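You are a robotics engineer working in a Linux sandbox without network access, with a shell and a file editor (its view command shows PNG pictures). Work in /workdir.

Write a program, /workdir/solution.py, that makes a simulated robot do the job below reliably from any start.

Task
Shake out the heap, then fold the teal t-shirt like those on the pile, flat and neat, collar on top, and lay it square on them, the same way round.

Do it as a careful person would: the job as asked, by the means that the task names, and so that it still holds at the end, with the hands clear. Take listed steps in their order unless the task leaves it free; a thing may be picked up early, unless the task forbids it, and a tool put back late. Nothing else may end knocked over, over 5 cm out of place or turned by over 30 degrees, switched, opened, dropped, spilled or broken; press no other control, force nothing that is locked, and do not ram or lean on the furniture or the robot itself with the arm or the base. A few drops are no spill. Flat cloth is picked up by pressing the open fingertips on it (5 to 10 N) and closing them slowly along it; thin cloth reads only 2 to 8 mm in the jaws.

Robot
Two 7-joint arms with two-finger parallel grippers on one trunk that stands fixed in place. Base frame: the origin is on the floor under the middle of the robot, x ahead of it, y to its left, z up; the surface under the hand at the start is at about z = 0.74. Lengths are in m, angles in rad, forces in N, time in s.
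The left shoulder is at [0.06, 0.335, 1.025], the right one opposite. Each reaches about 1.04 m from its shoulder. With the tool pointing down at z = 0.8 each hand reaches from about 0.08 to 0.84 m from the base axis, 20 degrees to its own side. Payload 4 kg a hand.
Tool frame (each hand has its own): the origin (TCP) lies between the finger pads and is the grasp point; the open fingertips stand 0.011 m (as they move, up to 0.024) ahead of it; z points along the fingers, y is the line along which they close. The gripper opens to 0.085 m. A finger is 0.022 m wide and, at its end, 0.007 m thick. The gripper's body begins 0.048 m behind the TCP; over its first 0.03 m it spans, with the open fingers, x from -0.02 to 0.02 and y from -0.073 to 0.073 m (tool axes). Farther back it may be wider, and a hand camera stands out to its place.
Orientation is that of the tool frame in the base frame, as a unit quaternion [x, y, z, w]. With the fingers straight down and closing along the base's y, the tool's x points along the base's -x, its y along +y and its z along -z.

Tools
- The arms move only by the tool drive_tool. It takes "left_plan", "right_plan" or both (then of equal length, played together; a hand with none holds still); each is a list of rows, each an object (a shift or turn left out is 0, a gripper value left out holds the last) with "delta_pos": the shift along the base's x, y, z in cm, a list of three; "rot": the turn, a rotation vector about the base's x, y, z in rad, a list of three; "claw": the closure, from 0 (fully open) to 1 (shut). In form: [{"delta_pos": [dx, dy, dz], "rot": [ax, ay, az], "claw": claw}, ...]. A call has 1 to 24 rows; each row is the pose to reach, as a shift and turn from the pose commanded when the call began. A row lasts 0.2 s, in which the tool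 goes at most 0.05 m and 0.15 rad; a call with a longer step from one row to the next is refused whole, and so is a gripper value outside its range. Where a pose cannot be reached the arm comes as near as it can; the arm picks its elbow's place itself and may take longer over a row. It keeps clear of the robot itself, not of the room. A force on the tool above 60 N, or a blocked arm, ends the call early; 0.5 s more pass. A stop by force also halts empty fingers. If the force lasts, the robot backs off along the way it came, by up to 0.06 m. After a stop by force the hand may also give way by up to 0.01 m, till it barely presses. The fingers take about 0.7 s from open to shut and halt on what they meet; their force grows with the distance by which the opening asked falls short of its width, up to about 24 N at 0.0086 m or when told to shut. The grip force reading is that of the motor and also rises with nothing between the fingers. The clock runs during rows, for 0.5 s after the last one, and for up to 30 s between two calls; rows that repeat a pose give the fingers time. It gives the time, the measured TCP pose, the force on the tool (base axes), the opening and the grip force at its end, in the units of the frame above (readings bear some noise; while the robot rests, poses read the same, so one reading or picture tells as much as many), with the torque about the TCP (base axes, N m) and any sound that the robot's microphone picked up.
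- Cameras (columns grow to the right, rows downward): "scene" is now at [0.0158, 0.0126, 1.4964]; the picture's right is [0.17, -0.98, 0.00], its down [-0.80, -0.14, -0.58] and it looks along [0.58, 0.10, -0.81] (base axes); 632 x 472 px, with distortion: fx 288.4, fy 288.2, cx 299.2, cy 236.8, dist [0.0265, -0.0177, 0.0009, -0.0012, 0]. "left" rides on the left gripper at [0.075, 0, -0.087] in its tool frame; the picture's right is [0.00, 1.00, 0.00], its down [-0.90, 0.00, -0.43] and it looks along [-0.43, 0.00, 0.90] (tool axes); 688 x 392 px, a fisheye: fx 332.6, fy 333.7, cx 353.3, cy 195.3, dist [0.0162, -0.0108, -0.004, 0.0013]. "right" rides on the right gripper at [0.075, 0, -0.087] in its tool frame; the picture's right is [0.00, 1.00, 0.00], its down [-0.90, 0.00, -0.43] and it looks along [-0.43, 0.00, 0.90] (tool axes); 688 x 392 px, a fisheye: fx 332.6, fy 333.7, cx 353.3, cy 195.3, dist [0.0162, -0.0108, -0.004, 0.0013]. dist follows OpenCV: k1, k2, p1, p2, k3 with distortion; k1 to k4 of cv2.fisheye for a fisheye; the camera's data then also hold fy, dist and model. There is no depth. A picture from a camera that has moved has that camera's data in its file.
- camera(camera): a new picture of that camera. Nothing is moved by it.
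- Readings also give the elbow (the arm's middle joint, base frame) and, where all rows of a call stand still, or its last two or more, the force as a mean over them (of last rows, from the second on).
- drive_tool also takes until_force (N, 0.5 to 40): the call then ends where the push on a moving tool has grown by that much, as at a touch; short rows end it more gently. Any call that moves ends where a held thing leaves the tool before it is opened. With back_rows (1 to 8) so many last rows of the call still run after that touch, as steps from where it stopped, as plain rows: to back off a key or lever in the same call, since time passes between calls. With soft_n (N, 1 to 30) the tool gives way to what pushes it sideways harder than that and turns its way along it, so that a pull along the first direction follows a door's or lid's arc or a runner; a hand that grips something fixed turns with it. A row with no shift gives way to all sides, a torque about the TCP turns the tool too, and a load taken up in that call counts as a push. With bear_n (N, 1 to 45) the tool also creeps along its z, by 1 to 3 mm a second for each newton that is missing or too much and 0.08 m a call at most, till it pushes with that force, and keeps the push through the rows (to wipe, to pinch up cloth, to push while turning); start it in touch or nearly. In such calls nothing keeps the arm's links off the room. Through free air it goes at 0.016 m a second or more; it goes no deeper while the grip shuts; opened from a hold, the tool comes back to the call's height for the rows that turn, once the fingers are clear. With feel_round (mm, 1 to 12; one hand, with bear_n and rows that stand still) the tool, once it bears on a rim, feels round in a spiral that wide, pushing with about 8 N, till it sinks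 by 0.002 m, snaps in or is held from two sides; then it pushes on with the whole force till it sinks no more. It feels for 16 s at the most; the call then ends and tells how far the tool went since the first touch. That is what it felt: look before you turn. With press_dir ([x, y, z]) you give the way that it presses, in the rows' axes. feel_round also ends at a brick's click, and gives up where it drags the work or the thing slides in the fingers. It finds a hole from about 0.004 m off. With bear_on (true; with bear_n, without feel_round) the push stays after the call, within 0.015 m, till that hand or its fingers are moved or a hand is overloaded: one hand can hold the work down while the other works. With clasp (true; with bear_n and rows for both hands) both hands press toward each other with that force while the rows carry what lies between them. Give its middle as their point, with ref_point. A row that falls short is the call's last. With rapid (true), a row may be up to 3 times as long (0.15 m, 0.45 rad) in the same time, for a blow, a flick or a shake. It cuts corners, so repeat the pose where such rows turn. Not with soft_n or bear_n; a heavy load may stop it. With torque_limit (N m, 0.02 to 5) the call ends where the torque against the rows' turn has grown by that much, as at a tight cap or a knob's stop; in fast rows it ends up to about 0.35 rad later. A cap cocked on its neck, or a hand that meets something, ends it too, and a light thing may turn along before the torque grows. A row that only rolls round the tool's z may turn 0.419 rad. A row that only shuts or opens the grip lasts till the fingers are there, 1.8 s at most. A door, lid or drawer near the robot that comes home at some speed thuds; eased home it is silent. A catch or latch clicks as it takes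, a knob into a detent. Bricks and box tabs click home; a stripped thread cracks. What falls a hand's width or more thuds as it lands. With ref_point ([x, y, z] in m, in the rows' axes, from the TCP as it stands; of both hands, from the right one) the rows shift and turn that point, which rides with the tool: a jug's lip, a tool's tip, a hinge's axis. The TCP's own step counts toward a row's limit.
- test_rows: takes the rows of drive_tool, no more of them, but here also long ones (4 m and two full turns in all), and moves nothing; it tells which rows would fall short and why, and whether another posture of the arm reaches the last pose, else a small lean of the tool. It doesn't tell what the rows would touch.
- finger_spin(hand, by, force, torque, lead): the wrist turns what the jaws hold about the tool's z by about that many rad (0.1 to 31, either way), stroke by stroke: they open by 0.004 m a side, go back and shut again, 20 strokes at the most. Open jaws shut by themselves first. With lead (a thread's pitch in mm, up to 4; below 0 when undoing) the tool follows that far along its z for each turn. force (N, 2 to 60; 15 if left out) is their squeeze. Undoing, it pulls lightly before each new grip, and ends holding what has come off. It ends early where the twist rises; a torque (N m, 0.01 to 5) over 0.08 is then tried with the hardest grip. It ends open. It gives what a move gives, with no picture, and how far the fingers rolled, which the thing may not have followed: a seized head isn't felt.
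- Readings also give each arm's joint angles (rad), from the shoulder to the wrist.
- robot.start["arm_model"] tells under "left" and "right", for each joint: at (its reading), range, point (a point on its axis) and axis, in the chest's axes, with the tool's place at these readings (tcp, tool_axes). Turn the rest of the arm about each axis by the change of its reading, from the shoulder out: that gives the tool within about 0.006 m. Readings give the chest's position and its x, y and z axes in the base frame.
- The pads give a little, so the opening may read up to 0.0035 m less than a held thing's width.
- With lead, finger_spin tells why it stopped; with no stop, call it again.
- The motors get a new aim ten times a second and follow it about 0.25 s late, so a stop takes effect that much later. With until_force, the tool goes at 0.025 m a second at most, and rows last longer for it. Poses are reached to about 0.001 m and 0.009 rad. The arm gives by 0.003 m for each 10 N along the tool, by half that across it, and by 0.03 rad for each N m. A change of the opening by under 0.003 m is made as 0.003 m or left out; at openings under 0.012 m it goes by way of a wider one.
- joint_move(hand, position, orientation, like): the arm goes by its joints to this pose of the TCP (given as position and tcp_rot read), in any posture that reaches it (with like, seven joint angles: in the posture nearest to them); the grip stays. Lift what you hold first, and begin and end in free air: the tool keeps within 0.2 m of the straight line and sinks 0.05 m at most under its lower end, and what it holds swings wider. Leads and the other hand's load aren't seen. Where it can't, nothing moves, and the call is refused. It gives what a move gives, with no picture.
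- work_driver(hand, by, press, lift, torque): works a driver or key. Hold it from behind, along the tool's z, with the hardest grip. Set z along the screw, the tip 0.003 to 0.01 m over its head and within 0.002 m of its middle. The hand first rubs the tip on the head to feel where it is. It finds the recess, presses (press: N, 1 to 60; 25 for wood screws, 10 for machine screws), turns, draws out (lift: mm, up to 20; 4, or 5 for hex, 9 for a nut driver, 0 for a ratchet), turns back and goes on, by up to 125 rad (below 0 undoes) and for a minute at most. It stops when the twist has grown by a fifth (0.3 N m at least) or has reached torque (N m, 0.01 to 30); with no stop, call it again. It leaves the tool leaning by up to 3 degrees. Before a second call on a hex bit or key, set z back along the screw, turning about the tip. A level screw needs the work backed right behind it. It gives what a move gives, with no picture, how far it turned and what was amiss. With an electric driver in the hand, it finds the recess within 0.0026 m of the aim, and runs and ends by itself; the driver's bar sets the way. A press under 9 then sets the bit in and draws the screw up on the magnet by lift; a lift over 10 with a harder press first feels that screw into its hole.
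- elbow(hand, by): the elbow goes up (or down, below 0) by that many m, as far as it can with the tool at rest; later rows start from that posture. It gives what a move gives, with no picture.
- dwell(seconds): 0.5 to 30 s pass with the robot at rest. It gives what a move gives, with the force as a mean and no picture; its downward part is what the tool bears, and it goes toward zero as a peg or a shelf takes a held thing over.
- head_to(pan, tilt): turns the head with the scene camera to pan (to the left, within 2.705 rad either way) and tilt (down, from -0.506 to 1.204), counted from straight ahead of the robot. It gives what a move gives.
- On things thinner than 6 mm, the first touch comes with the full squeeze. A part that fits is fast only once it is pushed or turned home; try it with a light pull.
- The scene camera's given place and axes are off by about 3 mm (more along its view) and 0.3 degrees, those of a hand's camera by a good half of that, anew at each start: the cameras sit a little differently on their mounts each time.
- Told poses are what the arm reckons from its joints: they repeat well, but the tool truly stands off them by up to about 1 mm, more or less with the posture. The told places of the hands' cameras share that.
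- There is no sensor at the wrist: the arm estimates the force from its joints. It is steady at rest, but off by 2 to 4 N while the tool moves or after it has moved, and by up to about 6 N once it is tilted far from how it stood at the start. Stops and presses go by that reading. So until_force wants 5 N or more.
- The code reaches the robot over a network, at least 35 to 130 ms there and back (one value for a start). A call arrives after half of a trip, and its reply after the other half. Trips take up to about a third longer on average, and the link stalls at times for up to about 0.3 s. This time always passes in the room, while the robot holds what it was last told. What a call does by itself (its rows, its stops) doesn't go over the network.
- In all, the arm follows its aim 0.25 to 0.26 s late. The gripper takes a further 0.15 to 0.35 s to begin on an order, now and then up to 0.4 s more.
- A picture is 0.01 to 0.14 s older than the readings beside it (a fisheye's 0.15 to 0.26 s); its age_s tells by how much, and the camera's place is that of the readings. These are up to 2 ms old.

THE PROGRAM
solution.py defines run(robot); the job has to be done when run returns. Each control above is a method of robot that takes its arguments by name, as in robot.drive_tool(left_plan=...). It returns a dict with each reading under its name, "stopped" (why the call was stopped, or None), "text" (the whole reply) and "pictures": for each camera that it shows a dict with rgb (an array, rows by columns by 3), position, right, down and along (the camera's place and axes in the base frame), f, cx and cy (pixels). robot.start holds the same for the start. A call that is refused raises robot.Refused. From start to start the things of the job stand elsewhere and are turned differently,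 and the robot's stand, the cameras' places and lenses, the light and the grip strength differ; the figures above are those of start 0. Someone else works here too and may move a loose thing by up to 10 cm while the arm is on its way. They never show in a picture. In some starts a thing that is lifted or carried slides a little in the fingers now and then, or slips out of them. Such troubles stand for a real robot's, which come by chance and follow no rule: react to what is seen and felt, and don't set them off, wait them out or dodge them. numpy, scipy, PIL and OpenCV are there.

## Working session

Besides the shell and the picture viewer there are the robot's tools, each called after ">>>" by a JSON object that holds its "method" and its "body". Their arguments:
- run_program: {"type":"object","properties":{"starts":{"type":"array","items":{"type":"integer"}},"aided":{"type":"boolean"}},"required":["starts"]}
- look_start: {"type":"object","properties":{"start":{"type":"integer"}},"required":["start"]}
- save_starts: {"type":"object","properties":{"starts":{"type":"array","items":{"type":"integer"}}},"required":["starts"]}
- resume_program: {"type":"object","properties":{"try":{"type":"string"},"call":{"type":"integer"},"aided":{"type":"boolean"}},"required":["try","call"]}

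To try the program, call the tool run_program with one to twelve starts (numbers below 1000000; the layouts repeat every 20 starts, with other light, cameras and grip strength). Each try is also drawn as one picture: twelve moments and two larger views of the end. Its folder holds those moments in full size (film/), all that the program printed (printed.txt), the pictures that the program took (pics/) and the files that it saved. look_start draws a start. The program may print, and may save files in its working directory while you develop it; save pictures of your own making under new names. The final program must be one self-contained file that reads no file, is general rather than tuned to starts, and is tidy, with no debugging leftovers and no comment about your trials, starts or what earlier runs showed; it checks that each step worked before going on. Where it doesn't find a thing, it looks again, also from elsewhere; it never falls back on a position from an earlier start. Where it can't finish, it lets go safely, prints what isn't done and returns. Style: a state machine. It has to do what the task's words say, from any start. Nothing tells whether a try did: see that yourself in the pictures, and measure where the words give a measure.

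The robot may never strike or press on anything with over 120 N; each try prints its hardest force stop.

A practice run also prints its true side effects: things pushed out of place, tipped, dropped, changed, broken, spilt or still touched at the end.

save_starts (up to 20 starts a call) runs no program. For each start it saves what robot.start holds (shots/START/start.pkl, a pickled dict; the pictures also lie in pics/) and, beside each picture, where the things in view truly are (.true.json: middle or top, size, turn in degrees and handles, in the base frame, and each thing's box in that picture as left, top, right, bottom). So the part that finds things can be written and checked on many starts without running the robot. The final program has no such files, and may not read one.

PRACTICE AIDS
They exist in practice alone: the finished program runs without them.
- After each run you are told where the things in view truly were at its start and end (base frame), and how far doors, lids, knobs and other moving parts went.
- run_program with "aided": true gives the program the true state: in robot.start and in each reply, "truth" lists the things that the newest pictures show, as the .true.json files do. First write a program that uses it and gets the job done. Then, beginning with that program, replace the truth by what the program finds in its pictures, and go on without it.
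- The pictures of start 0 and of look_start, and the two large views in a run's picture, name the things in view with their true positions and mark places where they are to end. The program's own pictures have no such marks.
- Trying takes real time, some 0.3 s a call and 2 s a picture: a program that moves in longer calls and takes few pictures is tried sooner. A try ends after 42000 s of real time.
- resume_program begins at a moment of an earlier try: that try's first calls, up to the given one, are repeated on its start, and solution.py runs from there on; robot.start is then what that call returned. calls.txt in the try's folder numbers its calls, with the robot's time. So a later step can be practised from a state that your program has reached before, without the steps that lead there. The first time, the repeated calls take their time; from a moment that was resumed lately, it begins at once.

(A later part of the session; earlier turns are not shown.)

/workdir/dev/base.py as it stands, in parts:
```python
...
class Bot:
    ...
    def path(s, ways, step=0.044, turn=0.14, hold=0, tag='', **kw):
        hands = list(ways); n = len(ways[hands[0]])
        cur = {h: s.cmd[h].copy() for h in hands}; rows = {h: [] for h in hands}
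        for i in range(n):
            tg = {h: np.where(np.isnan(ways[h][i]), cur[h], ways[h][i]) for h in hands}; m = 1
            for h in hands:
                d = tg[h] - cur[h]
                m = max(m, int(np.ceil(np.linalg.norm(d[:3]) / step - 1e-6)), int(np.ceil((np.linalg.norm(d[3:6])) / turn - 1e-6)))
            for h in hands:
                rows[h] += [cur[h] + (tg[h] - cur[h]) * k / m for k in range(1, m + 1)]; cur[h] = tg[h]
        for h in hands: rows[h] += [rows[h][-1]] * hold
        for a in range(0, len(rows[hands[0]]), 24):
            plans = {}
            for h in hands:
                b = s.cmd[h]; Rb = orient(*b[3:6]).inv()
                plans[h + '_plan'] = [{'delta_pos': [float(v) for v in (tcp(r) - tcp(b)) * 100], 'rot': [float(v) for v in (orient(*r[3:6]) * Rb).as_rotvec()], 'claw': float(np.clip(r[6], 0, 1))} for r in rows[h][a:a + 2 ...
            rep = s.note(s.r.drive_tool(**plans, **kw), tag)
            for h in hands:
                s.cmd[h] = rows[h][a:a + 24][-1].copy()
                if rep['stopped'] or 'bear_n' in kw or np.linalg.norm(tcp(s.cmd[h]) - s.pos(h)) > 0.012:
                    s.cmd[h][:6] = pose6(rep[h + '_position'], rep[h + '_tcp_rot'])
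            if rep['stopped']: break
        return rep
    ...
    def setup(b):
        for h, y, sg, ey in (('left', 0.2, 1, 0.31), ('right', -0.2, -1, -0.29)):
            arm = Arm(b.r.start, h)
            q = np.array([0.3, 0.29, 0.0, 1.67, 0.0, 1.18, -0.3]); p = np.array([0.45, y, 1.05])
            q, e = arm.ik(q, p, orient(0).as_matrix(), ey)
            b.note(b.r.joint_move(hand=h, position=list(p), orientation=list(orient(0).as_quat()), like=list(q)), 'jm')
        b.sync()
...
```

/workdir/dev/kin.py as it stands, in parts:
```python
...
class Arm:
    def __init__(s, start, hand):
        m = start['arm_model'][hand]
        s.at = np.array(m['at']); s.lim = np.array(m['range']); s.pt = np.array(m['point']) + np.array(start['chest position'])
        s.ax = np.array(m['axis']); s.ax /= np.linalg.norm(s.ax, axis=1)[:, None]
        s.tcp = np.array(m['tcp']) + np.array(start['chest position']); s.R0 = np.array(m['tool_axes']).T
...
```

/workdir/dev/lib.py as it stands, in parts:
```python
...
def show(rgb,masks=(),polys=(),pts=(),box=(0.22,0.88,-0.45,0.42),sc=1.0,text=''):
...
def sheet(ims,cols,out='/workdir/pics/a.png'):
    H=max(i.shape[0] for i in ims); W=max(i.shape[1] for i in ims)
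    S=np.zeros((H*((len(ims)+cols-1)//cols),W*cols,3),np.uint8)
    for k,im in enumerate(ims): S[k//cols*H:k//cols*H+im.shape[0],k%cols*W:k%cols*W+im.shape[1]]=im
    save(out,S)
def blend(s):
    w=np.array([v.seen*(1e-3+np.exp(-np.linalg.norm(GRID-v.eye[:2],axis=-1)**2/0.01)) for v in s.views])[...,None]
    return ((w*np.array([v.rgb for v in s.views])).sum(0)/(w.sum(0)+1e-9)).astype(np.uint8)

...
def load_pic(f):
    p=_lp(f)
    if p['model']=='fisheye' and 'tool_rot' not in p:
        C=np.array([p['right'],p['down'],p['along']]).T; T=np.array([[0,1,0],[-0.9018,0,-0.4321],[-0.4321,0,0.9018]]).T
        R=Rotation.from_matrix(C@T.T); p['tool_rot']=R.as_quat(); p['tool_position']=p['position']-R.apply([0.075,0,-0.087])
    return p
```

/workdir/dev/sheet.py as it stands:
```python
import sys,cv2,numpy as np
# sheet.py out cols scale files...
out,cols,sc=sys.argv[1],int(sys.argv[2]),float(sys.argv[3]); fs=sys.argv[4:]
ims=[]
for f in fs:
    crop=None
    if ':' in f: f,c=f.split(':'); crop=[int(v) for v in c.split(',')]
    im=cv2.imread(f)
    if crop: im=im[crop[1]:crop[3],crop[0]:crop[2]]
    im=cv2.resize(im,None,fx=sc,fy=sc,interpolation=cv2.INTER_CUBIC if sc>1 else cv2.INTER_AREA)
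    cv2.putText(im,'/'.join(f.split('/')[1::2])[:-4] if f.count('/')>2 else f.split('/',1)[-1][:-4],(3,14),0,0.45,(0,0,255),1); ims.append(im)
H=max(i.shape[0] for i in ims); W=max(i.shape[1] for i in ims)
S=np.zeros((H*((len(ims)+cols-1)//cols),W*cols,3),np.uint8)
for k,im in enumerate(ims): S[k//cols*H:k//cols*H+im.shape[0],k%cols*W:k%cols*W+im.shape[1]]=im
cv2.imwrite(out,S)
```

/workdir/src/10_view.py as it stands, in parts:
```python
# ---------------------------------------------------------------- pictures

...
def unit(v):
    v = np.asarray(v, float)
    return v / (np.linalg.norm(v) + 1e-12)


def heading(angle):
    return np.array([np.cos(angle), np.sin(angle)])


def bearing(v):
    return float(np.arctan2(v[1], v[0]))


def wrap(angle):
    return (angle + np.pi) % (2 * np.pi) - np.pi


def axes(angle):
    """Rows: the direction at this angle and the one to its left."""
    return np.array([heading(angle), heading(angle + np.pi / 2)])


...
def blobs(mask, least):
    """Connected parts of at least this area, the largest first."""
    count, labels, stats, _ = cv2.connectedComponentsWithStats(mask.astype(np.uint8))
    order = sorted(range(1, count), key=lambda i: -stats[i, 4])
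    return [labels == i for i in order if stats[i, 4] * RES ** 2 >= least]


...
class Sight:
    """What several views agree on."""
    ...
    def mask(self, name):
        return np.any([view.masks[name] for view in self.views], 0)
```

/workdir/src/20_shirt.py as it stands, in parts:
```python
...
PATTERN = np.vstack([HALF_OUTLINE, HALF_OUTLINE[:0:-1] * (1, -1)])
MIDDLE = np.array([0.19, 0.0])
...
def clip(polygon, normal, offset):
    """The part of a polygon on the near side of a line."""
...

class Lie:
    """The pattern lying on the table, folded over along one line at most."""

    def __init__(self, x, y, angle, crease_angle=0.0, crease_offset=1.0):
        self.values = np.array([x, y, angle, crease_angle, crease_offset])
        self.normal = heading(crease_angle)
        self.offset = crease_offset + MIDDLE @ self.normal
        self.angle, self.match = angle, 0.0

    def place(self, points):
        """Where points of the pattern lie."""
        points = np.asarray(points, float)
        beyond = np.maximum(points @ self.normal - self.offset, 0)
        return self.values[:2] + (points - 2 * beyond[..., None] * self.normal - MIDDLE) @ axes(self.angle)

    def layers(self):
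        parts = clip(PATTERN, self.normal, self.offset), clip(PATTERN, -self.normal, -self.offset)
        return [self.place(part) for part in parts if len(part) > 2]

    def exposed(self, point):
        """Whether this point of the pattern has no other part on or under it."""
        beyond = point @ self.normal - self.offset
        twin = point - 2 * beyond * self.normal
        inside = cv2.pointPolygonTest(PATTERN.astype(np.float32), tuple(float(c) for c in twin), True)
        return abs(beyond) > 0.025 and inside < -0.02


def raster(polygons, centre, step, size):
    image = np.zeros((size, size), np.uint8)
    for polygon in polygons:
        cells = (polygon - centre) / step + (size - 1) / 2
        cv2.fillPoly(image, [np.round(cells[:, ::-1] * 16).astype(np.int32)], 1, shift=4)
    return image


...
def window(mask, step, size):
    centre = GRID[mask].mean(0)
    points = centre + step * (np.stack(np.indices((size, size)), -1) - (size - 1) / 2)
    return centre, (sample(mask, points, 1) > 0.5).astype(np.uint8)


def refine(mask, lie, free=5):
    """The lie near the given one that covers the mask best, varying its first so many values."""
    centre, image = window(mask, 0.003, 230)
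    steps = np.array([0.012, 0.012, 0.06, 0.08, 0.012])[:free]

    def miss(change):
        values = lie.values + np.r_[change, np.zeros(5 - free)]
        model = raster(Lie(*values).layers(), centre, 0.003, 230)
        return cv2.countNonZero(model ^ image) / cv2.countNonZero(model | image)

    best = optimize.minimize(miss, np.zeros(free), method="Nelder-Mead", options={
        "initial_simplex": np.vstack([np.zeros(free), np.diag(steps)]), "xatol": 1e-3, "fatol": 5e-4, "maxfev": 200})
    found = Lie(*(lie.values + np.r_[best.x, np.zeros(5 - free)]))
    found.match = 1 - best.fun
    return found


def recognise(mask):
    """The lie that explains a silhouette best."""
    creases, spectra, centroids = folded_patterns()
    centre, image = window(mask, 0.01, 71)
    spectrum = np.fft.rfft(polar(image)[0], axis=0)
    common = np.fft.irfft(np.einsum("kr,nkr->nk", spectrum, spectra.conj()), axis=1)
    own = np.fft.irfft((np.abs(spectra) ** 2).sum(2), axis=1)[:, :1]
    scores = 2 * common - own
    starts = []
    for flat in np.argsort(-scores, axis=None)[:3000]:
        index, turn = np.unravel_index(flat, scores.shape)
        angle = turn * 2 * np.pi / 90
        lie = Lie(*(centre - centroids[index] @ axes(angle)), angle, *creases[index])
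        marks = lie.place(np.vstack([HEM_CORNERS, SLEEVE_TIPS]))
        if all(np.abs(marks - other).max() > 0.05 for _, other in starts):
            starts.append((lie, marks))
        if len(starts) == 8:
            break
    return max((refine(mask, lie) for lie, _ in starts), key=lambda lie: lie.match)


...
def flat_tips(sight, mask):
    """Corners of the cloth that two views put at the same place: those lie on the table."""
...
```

```bash
cd /workdir && cut -c1-220 runs/006_start6/log.txt | grep -v truth; ls runs/006_start6/pics; python3 dev/sheet.py pics/a.png 3 0.8 runs/006_start6/pics/0[12]*.png
```

```text
start t=0.0 l p[0.481 0.253 1.074] F[0. 0. 0.] o0.0852 g0 ey0.41 r p[ 0.432 -0.159  1.071] F[0. 0. 0.] o0.0852 g0 ey-0.35 real 0 
/workdir/runs/006_start6
jm t=9.4 l p[0.45 0.2  1.05] F[0.3 1.2 0.3] o0.0852 g0 ey0.31 r p[ 0.432 -0.159  1.071] F[ 1.1 -0.8  0.1] o0.0852 g0 ey-0.35 real 6 
jm t=18.1 l p[0.45 0.2  1.05] F[0.2 0.7 1.4] o0.0852 g0 ey0.31 r p[ 0.45 -0.2   1.05] F[0.1 1.6 1. ] o0.0852 g0 ey-0.29 real 12 
   q [0.236, 0.257, -0.103, 1.55, 0.023, 1.337, -0.342] [0.165, 0.31, 1.432] [0.419, 0.253, 0.133, 1.553, -0.037, 1.34, -0.279] [0.1591, -0.292, 1.4319]
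 t=21.1 l p[0.55  0.25  0.974] F[ 0.  -0.3  0.6] o0.0852 g0 ey0.27 r p[0.549 0.05  0.975] F[1.5 0.7 1.1] o0.0852 g0 ey-0.11 real 14 
   q [0.305, 0.508, 0.243, 1.428, -0.131, 1.227, -1.618] [0.2579, 0.2731, 1.3921] [0.813, 0.836, 0.422, 0.843, -0.311, 1.52, -2.075] [0.2799, -0.106, 1.3051]
elbow+ t=22.0 l p[0.55  0.25  0.974] F[ 0.2 -0.8  0.4] o0.0852 g0 ey0.27 r p[0.549 0.05  0.974] F[1.5 0.6 0.3] o0.0852 g0 ey-0.11 real 15 
   q [0.305, 0.506, 0.243, 1.429, -0.129, 1.227, -1.616] [0.2579, 0.2731, 1.3921] [0.813, 0.834, 0.421, 0.848, -0.311, 1.515, -2.072] [0.2799, -0.106, 1.3051]
time: 22.0
left_position: [0.5498, 0.2502, 0.9738]
left_tcp_rot: [0.708, 0.706, -0.004, -0.001]
left_force: [0.2, -0.8, 0.4]
left_torque: [-0.09, 0.24, 0.01]
left_opening: 0.0852
left_gripper_force: 0.1
left_joint angles: [0.305, 0.506, 0.243, 1.429, -0.129, 1.227, -1.616]
left_elbow: [0.2579, 0.273
elbow+ t=23.3 l p[0.55  0.25  0.974] F[ 0.2 -0.9  0.4] o0.0852 g0 ey0.27 r p[0.55  0.05  0.975] F[1.2 1.  0.2] o0.0852 g0 ey-0.13 real 16 
   q [0.305, 0.506, 0.243, 1.429, -0.129, 1.227, -1.616] [0.2579, 0.2731, 1.3921] [0.721, 0.822, 0.175, 0.838, -0.133, 1.497, -2.162] [0.2961, -0.13, 1.31]
time: 23.3
left_position: [0.5498, 0.2502, 0.9738]
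left_tcp_rot: [0.708, 0.706, -0.004, -0.001]
left_force: [0.2, -0.9, 0.4]
left_torque: [-0.08, 0.25, 0.01]
left_opening: 0.0852
left_gripper_force: 0.1
left_joint angles: [0.305, 0.506, 0.243, 1.429, -0.129, 1.227, -1.616]
left_elbow: [0.2579, 0.273
elbow- t=25.2 l p[0.55  0.25  0.974] F[ 0.3 -0.9  0.3] o0.0852 g0 ey0.27 r p[0.549 0.05  0.974] F[0.6 1.3 0.1] o0.0852 g0 ey-0.08 real 17 
   q [0.305, 0.506, 0.243, 1.429, -0.129, 1.227, -1.616] [0.2579, 0.2731, 1.3921] [0.908, 0.871, 0.695, 0.855, -0.515, 1.559, -1.974] [0.2648, -0.079, 1.2931]
elbow+ t=26.8 l p[0.55  0.25  0.974] F[ 0.2 -0.9  0.5] o0.0852 g0 ey0.27 r p[0.55  0.05  0.974] F[ 0.4  1.6 -0.2] o0.0852 g0 ey-0.12 real 18 
   q [0.305, 0.506, 0.243, 1.429, -0.129, 1.225, -1.616] [0.2579, 0.2731, 1.3921] [0.764, 0.827, 0.29, 0.84, -0.216, 1.503, -2.119] [0.2881, -0.1191, 1.3079]
 t=29.7 l p[0.351 0.19  1.163] F[-0.8 -0.7  1.8] o0.0852 g0 ey0.33 r p[ 0.35  -0.1    1.164] F[ 0.7 -0.3  0.3] o0.0852 g0 ey-0.28 real 20 
   q [0.578, 0.023, 0.145, 1.463, -0.01, 1.662, -2.0] [0.0718, 0.3289, 1.4448] [0.911, 0.141, 0.304, 1.332, -0.047, 1.682, -2.187] [0.1021, -0.285, 1.4409]
elbow+ t=30.6 l p[0.351 0.19  1.163] F[-0.6 -0.7  1.8] o0.0852 g0 ey0.33 r p[ 0.35  -0.1    1.164] F[ 1.  -0.2  0.5] o0.0852 g0 ey-0.28 real 21 
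   q [0.579, 0.023, 0.145, 1.463, -0.01, 1.662, -2.002] [0.0711, 0.3291, 1.4449] [0.911, 0.14, 0.304, 1.332, -0.047, 1.682, -2.187] [0.1021, -0.285, 1.4409]
time: 30.6
left_position: [0.351, 0.1898, 1.1631]
left_tcp_rot: [0.708, 0.706, -0.004, 0.0]
left_force: [-0.6, -0.7, 1.8]
left_torque: [0.11, -0.03, -0.04]
left_opening: 0.0852
left_gripper_force: 0.2
left_joint angles: [0.579, 0.023, 0.145, 1.463, -0.01, 1.662, -2.002]
left_elbow: [0.0711, 0.3291, 
elbow+ t=31.4 l p[0.351 0.19  1.163] F[-0.7 -0.7  1.7] o0.0852 g0 ey0.33 r p[ 0.35  -0.1    1.164] F[ 0.8 -0.1  0.3] o0.0852 g0 ey-0.28 real 22 
   q [0.579, 0.023, 0.145, 1.463, -0.01, 1.662, -2.002] [0.0711, 0.3291, 1.4449] [0.911, 0.14, 0.304, 1.332, -0.047, 1.682, -2.187] [0.1021, -0.285, 1.4409]
time: 31.4
left_position: [0.351, 0.1898, 1.1632]
left_tcp_rot: [0.708, 0.706, -0.004, 0.0]
left_force: [-0.7, -0.7, 1.7]
left_torque: [0.1, -0.05, -0.04]
left_opening: 0.0852
left_gripper_force: 0.0
left_joint angles: [0.579, 0.023, 0.145, 1.463, -0.01, 1.662, -2.002]
left_elbow: [0.0711, 0.3291, 1
 t=34.0 l p[0.2   0.19  1.084] F[0.3 0.3 1.5] o0.0852 g0 ey0.40 r p[ 0.2   -0.101  1.084] F[0.5 1.1 0.3] o0.0852 g0 ey-0.37 real 23 
   q [0.677, -0.272, -0.061, 1.96, -0.024, 1.454, -2.3] [-0.025, 0.4048, 1.43] [1.084, -0.098, 0.065, 1.829, 0.0, 1.414, -2.59] [0.0459, -0.3692, 1.4441]
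 t=36.8 l p[0.45  0.19  0.945] F[0.8 0.1 0. ] o0.0852 g0 ey0.27 r p[ 0.45  -0.101  0.945] F[-1.2  0.5  0.2] o0.0852 g0 ey-0.21 real 26 
   q [0.45, 0.356, 0.152, 1.768, -0.068, 1.026, -1.84] [0.1949, 0.2709, 1.419] [0.744, 0.445, 0.314, 1.642, -0.155, 1.086, -1.955] [0.1989, -0.21, 1.404]
 t=39.1 l p[0.45  0.004 0.974] F[-0.2  0.3  0.3] o0.0852 g0 ey0.22 r p[ 0.45  -0.134  0.974] F[ 0.2  1.9 -0.8] o0.0852 g0 ey-0.26 real 27 
   q [0.667, 0.469, 0.075, 1.492, -0.178, 1.107, -2.098] [0.213, 0.2159, 1.3999] [0.588, 0.34, 0.298, 1.709, -0.267, 1.084, -1.759] [0.181, -0.256, 1.4211]
 t=40.9 l p[ 0.449 -0.     0.973] F[0.  1.4 1.2] o0.0852 g0 ey0.18 r p[ 0.45  -0.13   0.974] F[2.1 1.4 0. ] o0.0852 g0 ey-0.23 real 29 
   q [0.771, 0.536, 0.119, 1.37, -0.068, 1.244, -2.218] [0.218, 0.184, 1.3861] [0.703, 0.382, 0.325, 1.637, -0.127, 1.15, -1.925] [0.185, -0.231, 1.414]
 t=41.7 l p[ 0.45  -0.02   0.973] F[-1.8  0.9  1.6] o0.0852 g0 ey0.17 r p[ 0.45  -0.13   0.974] F[1.8 1.3 0.1] o0.0852 g0 ey-0.23 real 30 
   q [0.796, 0.567, 0.119, 1.318, -0.068, 1.269, -2.248] [0.2222, 0.172, 1.379] [0.705, 0.382, 0.325, 1.637, -0.127, 1.15, -1.925] [0.185, -0.231, 1.414]
 t=42.4 l p[ 0.45  -0.022  0.974] F[ 0.2  1.3 -0.1] o0.0852 g0 ey0.17 r p[ 0.45  -0.13   0.974] F[1.9 1.2 0. ] o0.0852 g0 ey-0.23 real 30 
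   !! left hand out of reach, approached as far as the arm can: row 1 (row 1: the arm would meet the other arm; short by 0.019 m and 0.0 rad)
   q [0.798, 0.571, 0.119, 1.312, -0.07, 1.271, -2.248] [0.2228, 0.171, 1.379] [0.703, 0.382, 0.325, 1.637, -0.127, 1.15, -1.925] [0.1849, -0.232, 1.414]
 t=45.5 l p[0.449 0.201 1.074] F[ 1.3 -0.9 -0.5] o0.0852 g0 ey0.31 r p[ 0.45  -0.2    1.074] F[ 0.2  1.2 -0.4] o0.0852 g0 ey-0.30 real 32 
   q [0.227, 0.248, -0.119, 1.484, 0.028, 1.417, -0.34] [0.1611, 0.312, 1.4329] [0.384, 0.241, 0.079, 1.489, -0.014, 1.412, -0.309] [0.1548, -0.2973, 1.4329]
look t=47.2 l p[0.399 0.17  1.152] F[ 0.  -0.4 -0.9] o0.0852 g0 ey0.35 r p[ 0.399 -0.1    1.152] F[ 1.1 -0.4 -0.8] o0.0852 g0 ey-0.34 real 34 
   q [0.363, -0.127, -0.246, 1.73, 0.241, 1.171, -0.663] [0.0101, 0.355, 1.4419] [0.705, -0.012, -0.133, 1.63, 0.349, 1.229, -0.915] [0.0589, -0.3379, 1.4461]
look t=49.3 l p[0.62  0.17  1.152] F[-0.3 -0.1  0.5] o0.0852 g0 ey0.30 r p[ 0.619 -0.101  1.152] F[ 0.6  0.7 -1.9] o0.0852 g0 ey-0.26 real 36 
   q [0.265, 0.346, -0.141, 1.197, 0.229, 1.189, -0.428] [0.1981, 0.298, 1.4211] [0.482, 0.414, -0.019, 1.093, 0.229, 1.241, -0.536] [0.213, -0.2562, 1.4102]
 t=51.2 l p[0.619 0.17  1.152] F[0.5 0.3 0.6] o0.0852 g0 ey0.30 r p[ 0.61  -0.281  1.041] F[ 0.9 -0.2 -1.3] o0.0852 g0 ey-0.32 real 39 
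   q [0.265, 0.344, -0.141, 1.199, 0.229, 1.189, -0.428] [0.1981, 0.298, 1.4211] [0.106, 0.295, -0.009, 1.625, 0.075, 0.773, -0.164] [0.182, -0.3219, 1.4271]
000_left.json
000_left.png
000_right.json
000_right.png
000_scene.json
000_scene.png
016_scene.json
016_scene.png
020_scene.json
020_scene.png
027_left.json
027_left.png
028_right.json
028_right.png
030_left.json
030_left.png
031_right.json
031_right.png
034_right.json
034_right.png
```

View /workdir/pics/a.png

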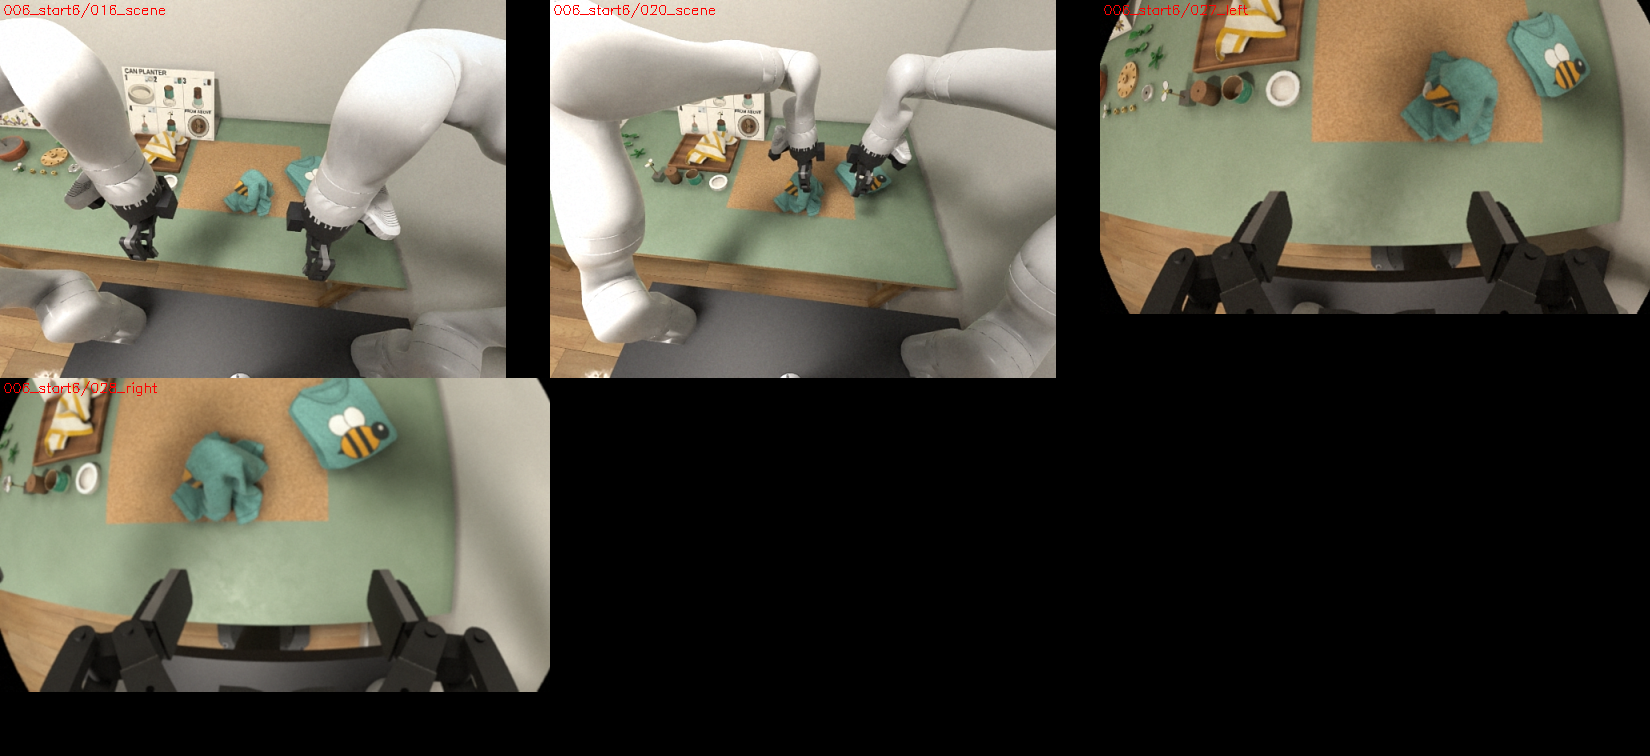

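```bash
cd /workdir && cat > src/00_head.py <<'E'
import enum
import functools
import itertools
from typing import NamedTuple

import cv2
import numpy as np
from scipy import ndimage, optimize
from scipy.spatial.transform import Rotation

TABLE_Z = 0.741


class Trouble(Exception):
    """A step didn't go as planned."""


E
cat > src/30_motion.py <<'E'
# ---------------------------------------------------------------- moving the arms

HANDS = ("left", "right")
SIDE = {"left": 1, "right": -1}
OPEN = 0.085
TIP = 0.024                                   # shut fingertips ahead of the TCP
WRIST = 0.333                                 # the wrist's middle behind the fingertips
REACH = 0.722                                 # from the shoulder to the wrist
MOST_TURN = 2.2
CAMERA = np.array([0.075, 0.0, -0.087])       # in the tool frame
CAMERA_TILT = 0.447
HOME_JOINTS = (0.3, 0.25, 0.0, 1.55, 0.0, 1.34, -0.3)
FINGERS_DOWN = Rotation.from_quat([1, 0, 0, 0])


class Pose(NamedTuple):
    """A hand: its fingertips' place, its camera's bearing, the way its fingers lean, and their gap."""

    xy: np.ndarray
    z: float
    turn: float
    lean: np.ndarray = np.zeros(2)
    gap: float = 0.0

    def but(self, **changes):
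        return self._replace(**changes)

    def toward(self, goal, share):
        return Pose(*(np.add(a, share * np.subtract(b, a)) for a, b in zip(self, goal)))

    def rotation(self):
        return leaning(self.lean) * Rotation.from_euler("z", self.turn) * FINGERS_DOWN

    def behind(self, distance):
        """The point on the tool's axis that far behind the fingertips."""
        return np.r_[self.xy, self.z] - distance * self.rotation().apply([0, 0, 1])


def leaning(lean):
    return Rotation.from_rotvec([lean[1], -lean[0], 0])


def step_between(start, end):
    """The TCP's shift and turn from one pose to another."""
    return end.behind(TIP) - start.behind(TIP), (end.rotation() * start.rotation().inv()).as_rotvec()


class Arms:
    """The robot's two arms, moved by poses of their fingertips."""

    def __init__(self, robot):
        self.robot = robot
        self.reading = robot.start
        self.gaps = {hand: robot.start[f"{hand}_opening"] for hand in HANDS}
        self.holding = set()
        self.shoulders = {hand: np.add(robot.start["arm_model"][hand]["point"][1], robot.start["chest position"])
                          for hand in HANDS}

    def call(self, control, **arguments):
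        try:
            self.reading = getattr(self.robot, control)(**arguments)
        except self.robot.Refused as refusal:
            raise Trouble(f"the robot refused a move ({refusal})") from refusal

    def pose(self, hand):
        tool = Rotation.from_quat(self.reading[f"{hand}_tcp_rot"])
        along = tool.apply([0, 0, 1])
        lean = unit(along[:2]) * np.arccos(np.clip(-along[2], -1, 1))
        tip = np.add(self.reading[f"{hand}_position"], TIP * along)
        return Pose(tip[:2], tip[2], bearing((leaning(lean).inv() * tool).apply([1, 0, 0])), lean, self.gaps[hand])

    def has_cloth(self, hand):
        return self.reading[f"{hand}_opening"] > 0.0008

    def within_reach(self, hand, pose):
        """The pose, leaning away from the shoulder as much as the arm needs to get there."""
        away = unit(pose.xy - self.shoulders[hand][:2])
        for extra in np.arange(0, 1.3, 0.01):
            leant = pose.but(lean=pose.lean + extra * away)
            if np.linalg.norm(leant.behind(WRIST) - self.shoulders[hand]) < REACH:
                return leant
        raise Trouble(f"a place is out of the {hand} arm's reach")

    def rows(self, ways, pace, spin):
        """Poses of all hands, one row apart, along their ways."""
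        rows = [{hand: self.pose(hand) for hand in ways}]
        for goals in zip(*ways.values()):
            start = rows[-1]
            goals = {hand: self.within_reach(hand, goal) for hand, goal in zip(ways, goals)}
            count = 1
            for hand, goal in goals.items():
                shift, turn = (8 * np.linalg.norm(part)
                               for part in step_between(start[hand], start[hand].toward(goal, 1 / 8)))
                count = max(count, int(np.ceil(max(shift / pace, turn / spin))))
            rows += [{hand: start[hand].toward(goal, (i + 1) / count) for hand, goal in goals.items()}
                     for i in range(count)]
        return rows[1:]

    def drive(self, rows, **options):
        """One call of drive_tool. Returns why it stopped, if it did."""
        plans = {}
        for hand in rows[0]:
            start = self.pose(hand)
            steps = [(*step_between(start, row[hand]), row[hand].gap) for row in rows]
            plans[f"{hand}_plan"] = [{"delta_pos": (100 * shift).tolist(), "rot": turn.tolist(),
                                      "claw": float(np.clip(1 - gap / OPEN, 0, 1))} for shift, turn, gap in steps]
            self.gaps[hand] = float(rows[-1][hand].gap)
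        self.call("drive_tool", **plans, **options)
        return self.reading["stopped"]

    def miss(self, row):
        return max(np.linalg.norm(pose.behind(TIP) - self.reading[f"{hand}_position"]) for hand, pose in row.items())

    def check_grips(self):
        empty = {hand for hand in self.holding if not self.has_cloth(hand)}
        if empty:
            self.holding -= empty
            raise Trouble("the cloth isn't in the fingers")

    def move(self, ways, pace=0.042, spin=0.13, **options):
        """Takes each hand through its poses, all hands in step, and checks that they got there."""
        rows = self.rows(ways, pace, spin)
        for _ in range(8):
            part = rows[:24]
            stopped = self.drive(part, **options)
            self.check_grips()
            if stopped and "left the tool" in stopped:
                rows = rows[int(np.argmin([self.miss(row) for row in part])):]
            elif stopped or self.miss(part[-1]) > 0.012:
                raise Trouble(f"a hand didn't get to its place ({stopped or 'it fell short'})")
            elif len(rows) > len(part):
                rows = rows[len(part):]
            else:
                return
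        raise Trouble("a move was stopped again and again")

    def go_home(self):
        """Both hands above the table, elbows up, cameras on the far side."""
        for hand in HANDS:
            pose = Pose(np.array([0.45, 0.2 * SIDE[hand]]), 1.03, 0.0)
            self.call("joint_move", hand=hand, position=pose.behind(TIP).tolist(),
                      orientation=pose.rotation().as_quat().tolist(), like=list(HOME_JOINTS))

    def raise_elbows(self, hands=HANDS):
        """Brings elbows that have swung aside back over the line from shoulder to wrist."""
        for hand in hands:
            arm = unit((self.pose(hand).behind(WRIST) - self.shoulders[hand])[:2])
            elbow = np.subtract(self.reading[f"{hand}_elbow"], self.shoulders[hand])
            if abs(arm[0] * elbow[1] - arm[1] * elbow[0]) > 0.06:
                self.call("elbow", hand=hand, by=0.3)

    def picture(self, hand):
        reply = self.robot.camera(camera=hand)
        return dict(reply["pictures"][hand], tool_rot=self.reading[f"{hand}_tcp_rot"],
                    tool_position=np.array(self.reading[f"{hand}_position"]))

    def look_from(self, eyes):
        """Pictures straight down from these places of the hands' cameras."""
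        level = Pose(np.zeros(2), 0.0, 0.0, np.array([CAMERA_TILT, 0.0]), OPEN)
        offset = level.behind(TIP) + level.rotation().apply(CAMERA)
        self.move({hand: [level.but(xy=eye[:2] - offset[:2], z=eye[2] - offset[2])] * 2 for hand, eye in eyes.items()})
        return [self.picture(hand) for hand in eyes]


E
python3 - <<'E'
import re
s=open('/workdir/src/20_shirt.py').read()
head=s[:s.index('class Lie:')]
new='''class Frame(NamedTuple):
    """Shirt coordinates on the table: the collar's place, the bearing of the hem, and how well they fit."""

    origin: np.ndarray
    angle: float
    match: float = 0.0

    def place(self, points):
        return self.origin + np.asarray(points, float) @ axes(self.angle)

    def local(self, points):
        return (points - self.origin) @ axes(self.angle).T


class Lie:
    """The pattern lying on the table, folded over along one line at most."""

    def __init__(self, x, y, angle, crease_angle, crease_offset):
        self.values = np.array([x, y, angle, crease_angle, crease_offset])
        self.frame = Frame(self.values[:2] - MIDDLE @ axes(angle), angle)
        self.normal = heading(crease_angle)
        self.offset = crease_offset + MIDDLE @ self.normal
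        self.match = 0.0

    def beyond(self, points):
        """How far points of the pattern are past the crease."""
        return np.asarray(points, float) @ self.normal - self.offset

    def place(self, points):
        return self.frame.place(points - 2 * np.maximum(self.beyond(points), 0)[..., None] * self.normal)

    def direction(self, point, way):
        """Where a direction at a point of the pattern points on the table."""
        return unit(self.place(point + 0.001 * np.asarray(way)) - self.place(point))

    def layers(self):
        parts = clip(PATTERN, self.normal, self.offset), clip(PATTERN, -self.normal, -self.offset)
        return [self.place(part) for part in parts if len(part) > 2]

    def depth(self, point):
        """How far inside the other layer this point of the pattern lies; below zero where it lies alone."""
        twin = point - 2 * self.beyond(point) * self.normal
        return cv2.pointPolygonTest(PATTERN.astype(np.float32), tuple(float(c) for c in twin), True)


'''
rest=s[s.index('def raster('):]
a=rest.index('def refine('); b=rest.index('def recognise(')
rest=rest[:a]+'''def cover(mask, polygons_of, start, steps):
    """The values near the start whose polygons cover the mask best, and the share that both have in common."""
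    centre, image = window(mask, 0.003, 230)

    def miss(change):
        model = raster(polygons_of(start + change), centre, 0.003, 230)
        return cv2.countNonZero(model ^ image) / cv2.countNonZero(model | image)

    simplex = np.vstack([np.zeros(len(steps)), np.diag(steps)])
    best = optimize.minimize(miss, simplex[0], method="Nelder-Mead",
                             options={"initial_simplex": simplex, "xatol": 5e-4, "fatol": 3e-4, "maxfev": 250})
    return start + best.x, 1 - best.fun


def align(mask, shape, angle):
    """The frame, turned about as given, in which a shape covers the mask best."""
    moments = cv2.moments(shape.astype(np.float32) * 1000)
    middle = np.array([moments["m10"], moments["m01"]]) / moments["m00"] / 1000
    values, match = cover(mask, lambda v: [v[:2] + (shape - middle) @ axes(v[2])],
                          np.r_[GRID[mask].mean(0), angle], [0.008, 0.008, 0.08])
    return Frame(values[:2] - middle @ axes(values[2]), wrap(values[2]), match)


def refine(mask, lie):
    values, match = cover(mask, lambda v: Lie(*v).layers(), lie.values, [0.012, 0.012, 0.06, 0.08, 0.012])
    found = Lie(*values)
    found.match = match
    return found


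'''+rest[b:]
open('/workdir/src/20_shirt.py','w').write(head+new+rest)
E
cat > /tmp/t1.py <<'E'
exec(open('/workdir/dev/lib.py').read())
ims=[]
for st in (6,17,18):
    P=[load_pic(f'/workdir/runs/006_start{st}/pics/{n}.png') for n in ('027_left','028_right','030_left','031_right')]
    s=Sight(P,TABLE_Z,TABLE_Z+0.003)
    m=min(blobs(s.cloth,0.005),key=lambda b:np.linalg.norm(GRID[b].mean(0)-[0.55,0.03]))
    t=flat_tips(s,m)
    print(st,[(np.round(a,3),round(bearing(b),2),round(c,2)) for a,b,c in t])
    ims.append(show(blend(s),[s.cloth,s.mask('bare')],pts=[a[0] for a in t],box=(0.2,0.95,-0.52,0.5),sc=0.8))
    s=Sight([load_pic(f'/workdir/runs/006_start{st}/pics/034_right.png')],TABLE_Z,0.781)
    ims.append(show(blend(s),[s.cloth,s.mask('orange'),s.mask('white')],box=(0.45,0.88,-0.48,-0.05),sc=1.4))
sheet(ims,2)
E
python3 /tmp/t1.py
```

```text
6 [(array([0.513, 0.13 ]), 1.54, np.float64(0.62)), (array([ 0.455, -0.013]), 2.62, np.float64(0.65)), (array([ 0.613, -0.056]), -0.92, np.float64(0.49)), (array([0.463, 0.085]), 2.99, np.float64(0.54)), (array([0.639, 0.064]), 0.82, np.float64(0.49)), (array([0.647, 0.044]), -0.11, np.float64(0.49)), (array([0.461, 0.036]), 3.1, np.float64(0.43)), (array([ 0.524, -0.058]), -1.33, np.float64(0.39))]Traceback (most recent call last):
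  File "/tmp/t1.py", line 4, in <module>
    P=[load_pic(f'/workdir/runs/006_start{st}/pics/{n}.png') for n in ('027_left','028_right','030_left','031_right')]
       ~~~~~~~~^^^^^^^^^^^^^^^^^^^^^^^^^^^^^^^^^^^^^^^^^^^^^
  File "<string>", line 30, in load_pic
  File "/workdir/dev/geo.py", line 3, in load_pic
    d=json.load(open(png[:-4]+'.json'))
                ~~~~^^^^^^^^^^^^^^^^^^
FileNotFoundError: [Errno 2] No such file or directory: '/workdir/runs/006_start17/pics/030_left.json'
```

View /workdir/pics/a.png

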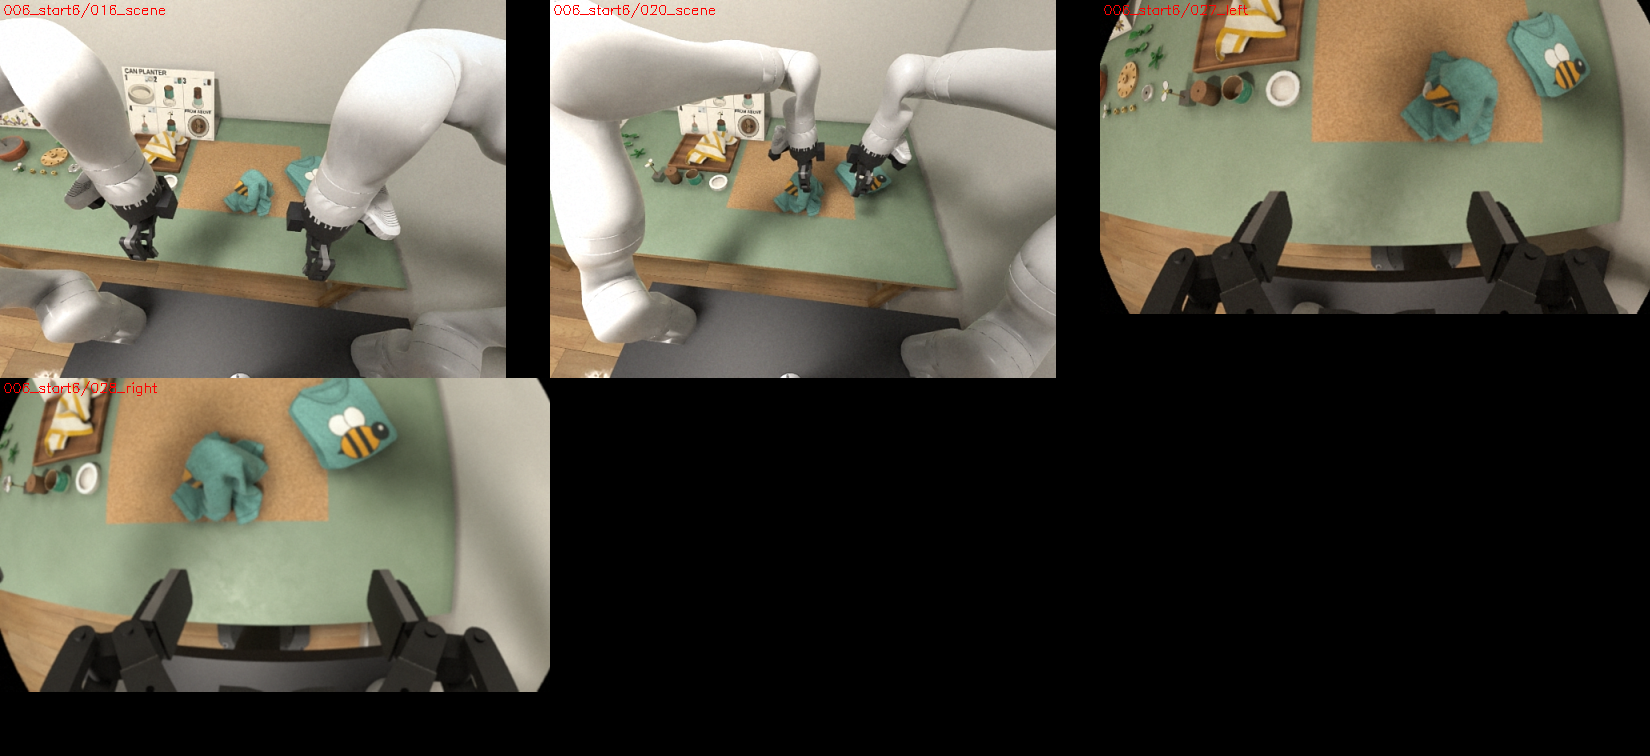

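```bash
cd /workdir && ls runs/006_start17/pics/*.png runs/006_start18/pics/*.png; cut -c1-200 runs/006_start17/log.txt | grep -E '^(jm|   q|   !!|look)' | head -40; sed -i "s#P=\[load_pic.*#F=sorted(glob.glob(f'/workdir/runs/006_start{st}/pics/*t.png'))[2:]; P=[load_pic(f) for f in F[:4]]#; s#load_pic(f'/workdir/runs/006_start{st}/pics/034_right.png')#load_pic(F[4])#" /tmp/t1.py; python3 /tmp/t1.py
```

```text
runs/006_start17/pics/000_left.png
runs/006_start17/pics/000_right.png
runs/006_start17/pics/000_scene.png
runs/006_start17/pics/016_scene.png
runs/006_start17/pics/020_scene.png
runs/006_start17/pics/027_left.png
runs/006_start17/pics/028_right.png
runs/006_start17/pics/031_left.png
runs/006_start17/pics/032_right.png
runs/006_start17/pics/034_right.png
runs/006_start18/pics/000_left.png
runs/006_start18/pics/000_right.png
runs/006_start18/pics/000_scene.png
runs/006_start18/pics/016_scene.png
runs/006_start18/pics/020_scene.png
runs/006_start18/pics/027_left.png
runs/006_start18/pics/028_right.png
runs/006_start18/pics/030_left.png
runs/006_start18/pics/031_right.png
runs/006_start18/pics/034_right.png
jm t=8.3 l p[0.45 0.2  1.05] F[ 0.4  0.2 -2.8] o0.0852 g0 ey0.31 r p[ 0.444 -0.117  1.038] F[-0.3  0.5  0.5] o0.0852 g0 ey-0.32 real 6 
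jm t=16.9 l p[0.45 0.2  1.05] F[ 0.2  0.3 -2.8] o0.0852 g0 ey0.31 r p[ 0.45 -0.2   1.05] F[ 0.5 -0.2 -0.7] o0.0852 g0 ey-0.29 real 12 
   q [0.257, 0.255, -0.077, 1.55, 0.016, 1.337, -0.335] [0.163, 0.3081, 1.4321] [0.438, 0.251, 0.154, 1.557, -0.037, 1.337, -0.284] [0.1581, -0.29, 1.432]
   q [0.318, 0.51, 0.265, 1.429, -0.145, 1.227, -1.604] [0.2581, 0.271, 1.3909] [0.812, 0.824, 0.401, 0.866, -0.288, 1.492, -2.079] [0.278, -0.1091, 1.309]
   q [0.318, 0.508, 0.265, 1.429, -0.145, 1.227, -1.602] [0.258, 0.2712, 1.392] [0.812, 0.824, 0.4, 0.866, -0.288, 1.492, -2.079] [0.278, -0.1091, 1.309]
   q [0.318, 0.508, 0.265, 1.429, -0.145, 1.227, -1.604] [0.258, 0.2712, 1.392] [0.726, 0.813, 0.175, 0.857, -0.124, 1.477, -2.162] [0.293, -0.131, 1.313]
   q [0.318, 0.508, 0.265, 1.429, -0.145, 1.227, -1.604] [0.258, 0.2712, 1.392] [0.915, 0.86, 0.689, 0.873, -0.501, 1.538, -1.972] [0.2621, -0.079, 1.2958]
   q [0.318, 0.508, 0.265, 1.429, -0.145, 1.227, -1.602] [0.258, 0.2712, 1.392] [0.771, 0.817, 0.293, 0.862, -0.209, 1.482, -2.119] [0.2851, -0.1191, 1.312]
   q [0.599, 0.019, 0.168, 1.463, -0.012, 1.663, -1.998] [0.07, 0.3301, 1.4448] [0.922, 0.131, 0.307, 1.342, -0.037, 1.67, -2.19] [0.099, -0.288, 1.4421]
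   q [0.599, 0.019, 0.168, 1.463, -0.012, 1.663, -1.998] [0.07, 0.3291, 1.4449] [0.922, 0.131, 0.307, 1.342, -0.037, 1.67, -2.19] [0.099, -0.288, 1.4421]
   q [0.599, 0.019, 0.168, 1.463, -0.012, 1.663, -1.998] [0.0698, 0.33, 1.445] [0.922, 0.131, 0.307, 1.342, -0.037, 1.67, -2.19] [0.099, -0.288, 1.4421]
   q [0.654, -0.274, -0.077, 1.96, -0.028, 1.457, -2.293] [-0.0281, 0.404, 1.43] [1.082, -0.099, 0.052, 1.829, 0.01, 1.41, -2.601] [0.0449, -0.369, 1.4431]
   q [0.473, 0.358, 0.18, 1.77, -0.079, 1.025, -1.831] [0.1939, 0.267, 1.4189] [0.749, 0.436, 0.309, 1.655, -0.143, 1.068, -1.967] [0.1949, -0.212, 1.405]
   q [0.682, 0.468, 0.101, 1.497, -0.192, 1.103, -2.086] [0.211, 0.2139, 1.4001] [0.581, 0.332, 0.288, 1.724, -0.271, 1.058, -1.747] [0.179, -0.2592, 1.4219]
   q [0.784, 0.536, 0.143, 1.37, -0.082, 1.244, -2.204] [0.2171, 0.182, 1.3862] [0.698, 0.37, 0.316, 1.653, -0.124, 1.127, -1.918] [0.182, -0.235, 1.416]
   q [0.81, 0.565, 0.143, 1.319, -0.084, 1.265, -2.236] [0.22, 0.1699, 1.379] [0.698, 0.37, 0.316, 1.653, -0.124, 1.127, -1.918] [0.182, -0.235, 1.416]
   q [0.169, 1.045, -1.522, 1.255, 1.045, 1.669, -3.018] [0.418, 0.281, 1.241] [0.674, 0.36, 0.316, 1.669, -0.14, 1.115, -1.888] [0.1811, -0.2409, 1.418]
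   q [-0.48, 0.817, -1.74, 1.463, 0.824, 1.765, -1.126] [0.3222, 0.4809, 1.318] [0.375, 0.236, 0.08, 1.496, -0.023, 1.407, -0.293] [0.1541, -0.2989, 1.434]
look t=49.0 l p[0.4   0.17  1.152] F[ 1.1  1.2 -1.7] o0.0852 g0 ey0.48 r p[ 0.4   -0.101  1.152] F[-1.4  0.8  1.6] o0.0852 g0 ey-0.34 real 35 
   q [-0.707, 0.527, -2.066, 1.71, 0.901, 1.592, -1.337] [0.208, 0.4759, 1.391] [0.698, -0.01, -0.129, 1.627, 0.337, 1.232, -0.888] [0.0591, -0.338, 1.4461]
look t=51.1 l p[0.62  0.17  1.151] F[ 0.5  0.8 -1.1] o0.0852 g0 ey0.42 r p[ 0.62  -0.101  1.152] F[-0.7  3.1  2.2] o0.0852 g0 ey-0.26 real 38 
   q [-0.293, 0.759, -1.585, 1.169, 1.176, 1.614, -0.941] [0.3289, 0.424, 1.3347] [0.482, 0.417, -0.01, 1.084, 0.215, 1.248, -0.511] [0.2141, -0.2559, 1.4099]
   q [-0.295, 0.757, -1.585, 1.171, 1.176, 1.613, -0.941] [0.3289, 0.424, 1.3347] [0.105, 0.297, -0.005, 1.618, 0.058, 0.784, -0.134] [0.183, -0.3219, 1.427]
6 [(array([0.513, 0.13 ]), 1.54, np.float64(0.62)), (array([ 0.455, -0.013]), 2.62, np.float64(0.65)), (array([ 0.613, -0.056]), -0.92, np.float64(0.49)), (array([0.463, 0.085]), 2.99, np.float64(0.54)), (array([0.639, 0.064]), 0.82, np.float64(0.49)), (array([0.647, 0.044]), -0.11, np.float64(0.49)), (array([0.461, 0.036]), 3.1, np.float64(0.43)), (array([ 0.524, -0.058]), -1.33, np.float64(0.39))]
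17 [(array([0.491, 0.118]), 1.95, np.float64(0.63)), (array([0.532, 0.125]), 1.59, np.float64(0.64)), (array([ 0.59 , -0.067]), -1.59, np.float64(0.59)), (array([0.641, 0.075]), -0.42, np.float64(0.62)), (array([ 0.461, -0.001]), -2.29, np.float64(0.53)), (array([0.454, 0.022]), 2.86, np.float64(0.46)), (array([0.63 , 0.104]), 0.84, np.float64(0.4))]
18 [(array([ 0.454, -0.013]), 2.64, np.float64(0.66)), (array([0.511, 0.129]), 1.54, np.float64(0.61)), (array([ 0.612, -0.056]), -0.95, np.float64(0.56)), (array([0.637, 0.063]), 0.81, np.float64(0.51)), (array([ 0.562, -0.064]), -1.91, np.float64(0.48)), (array([0.463, 0.084]), 2.98, np.float64(0.51)), (array([0.645, 0.044]), -0.09, np.float64(0.48)), (array([0.461, 0.035]), 3.11, np.float64(0.42))]
```

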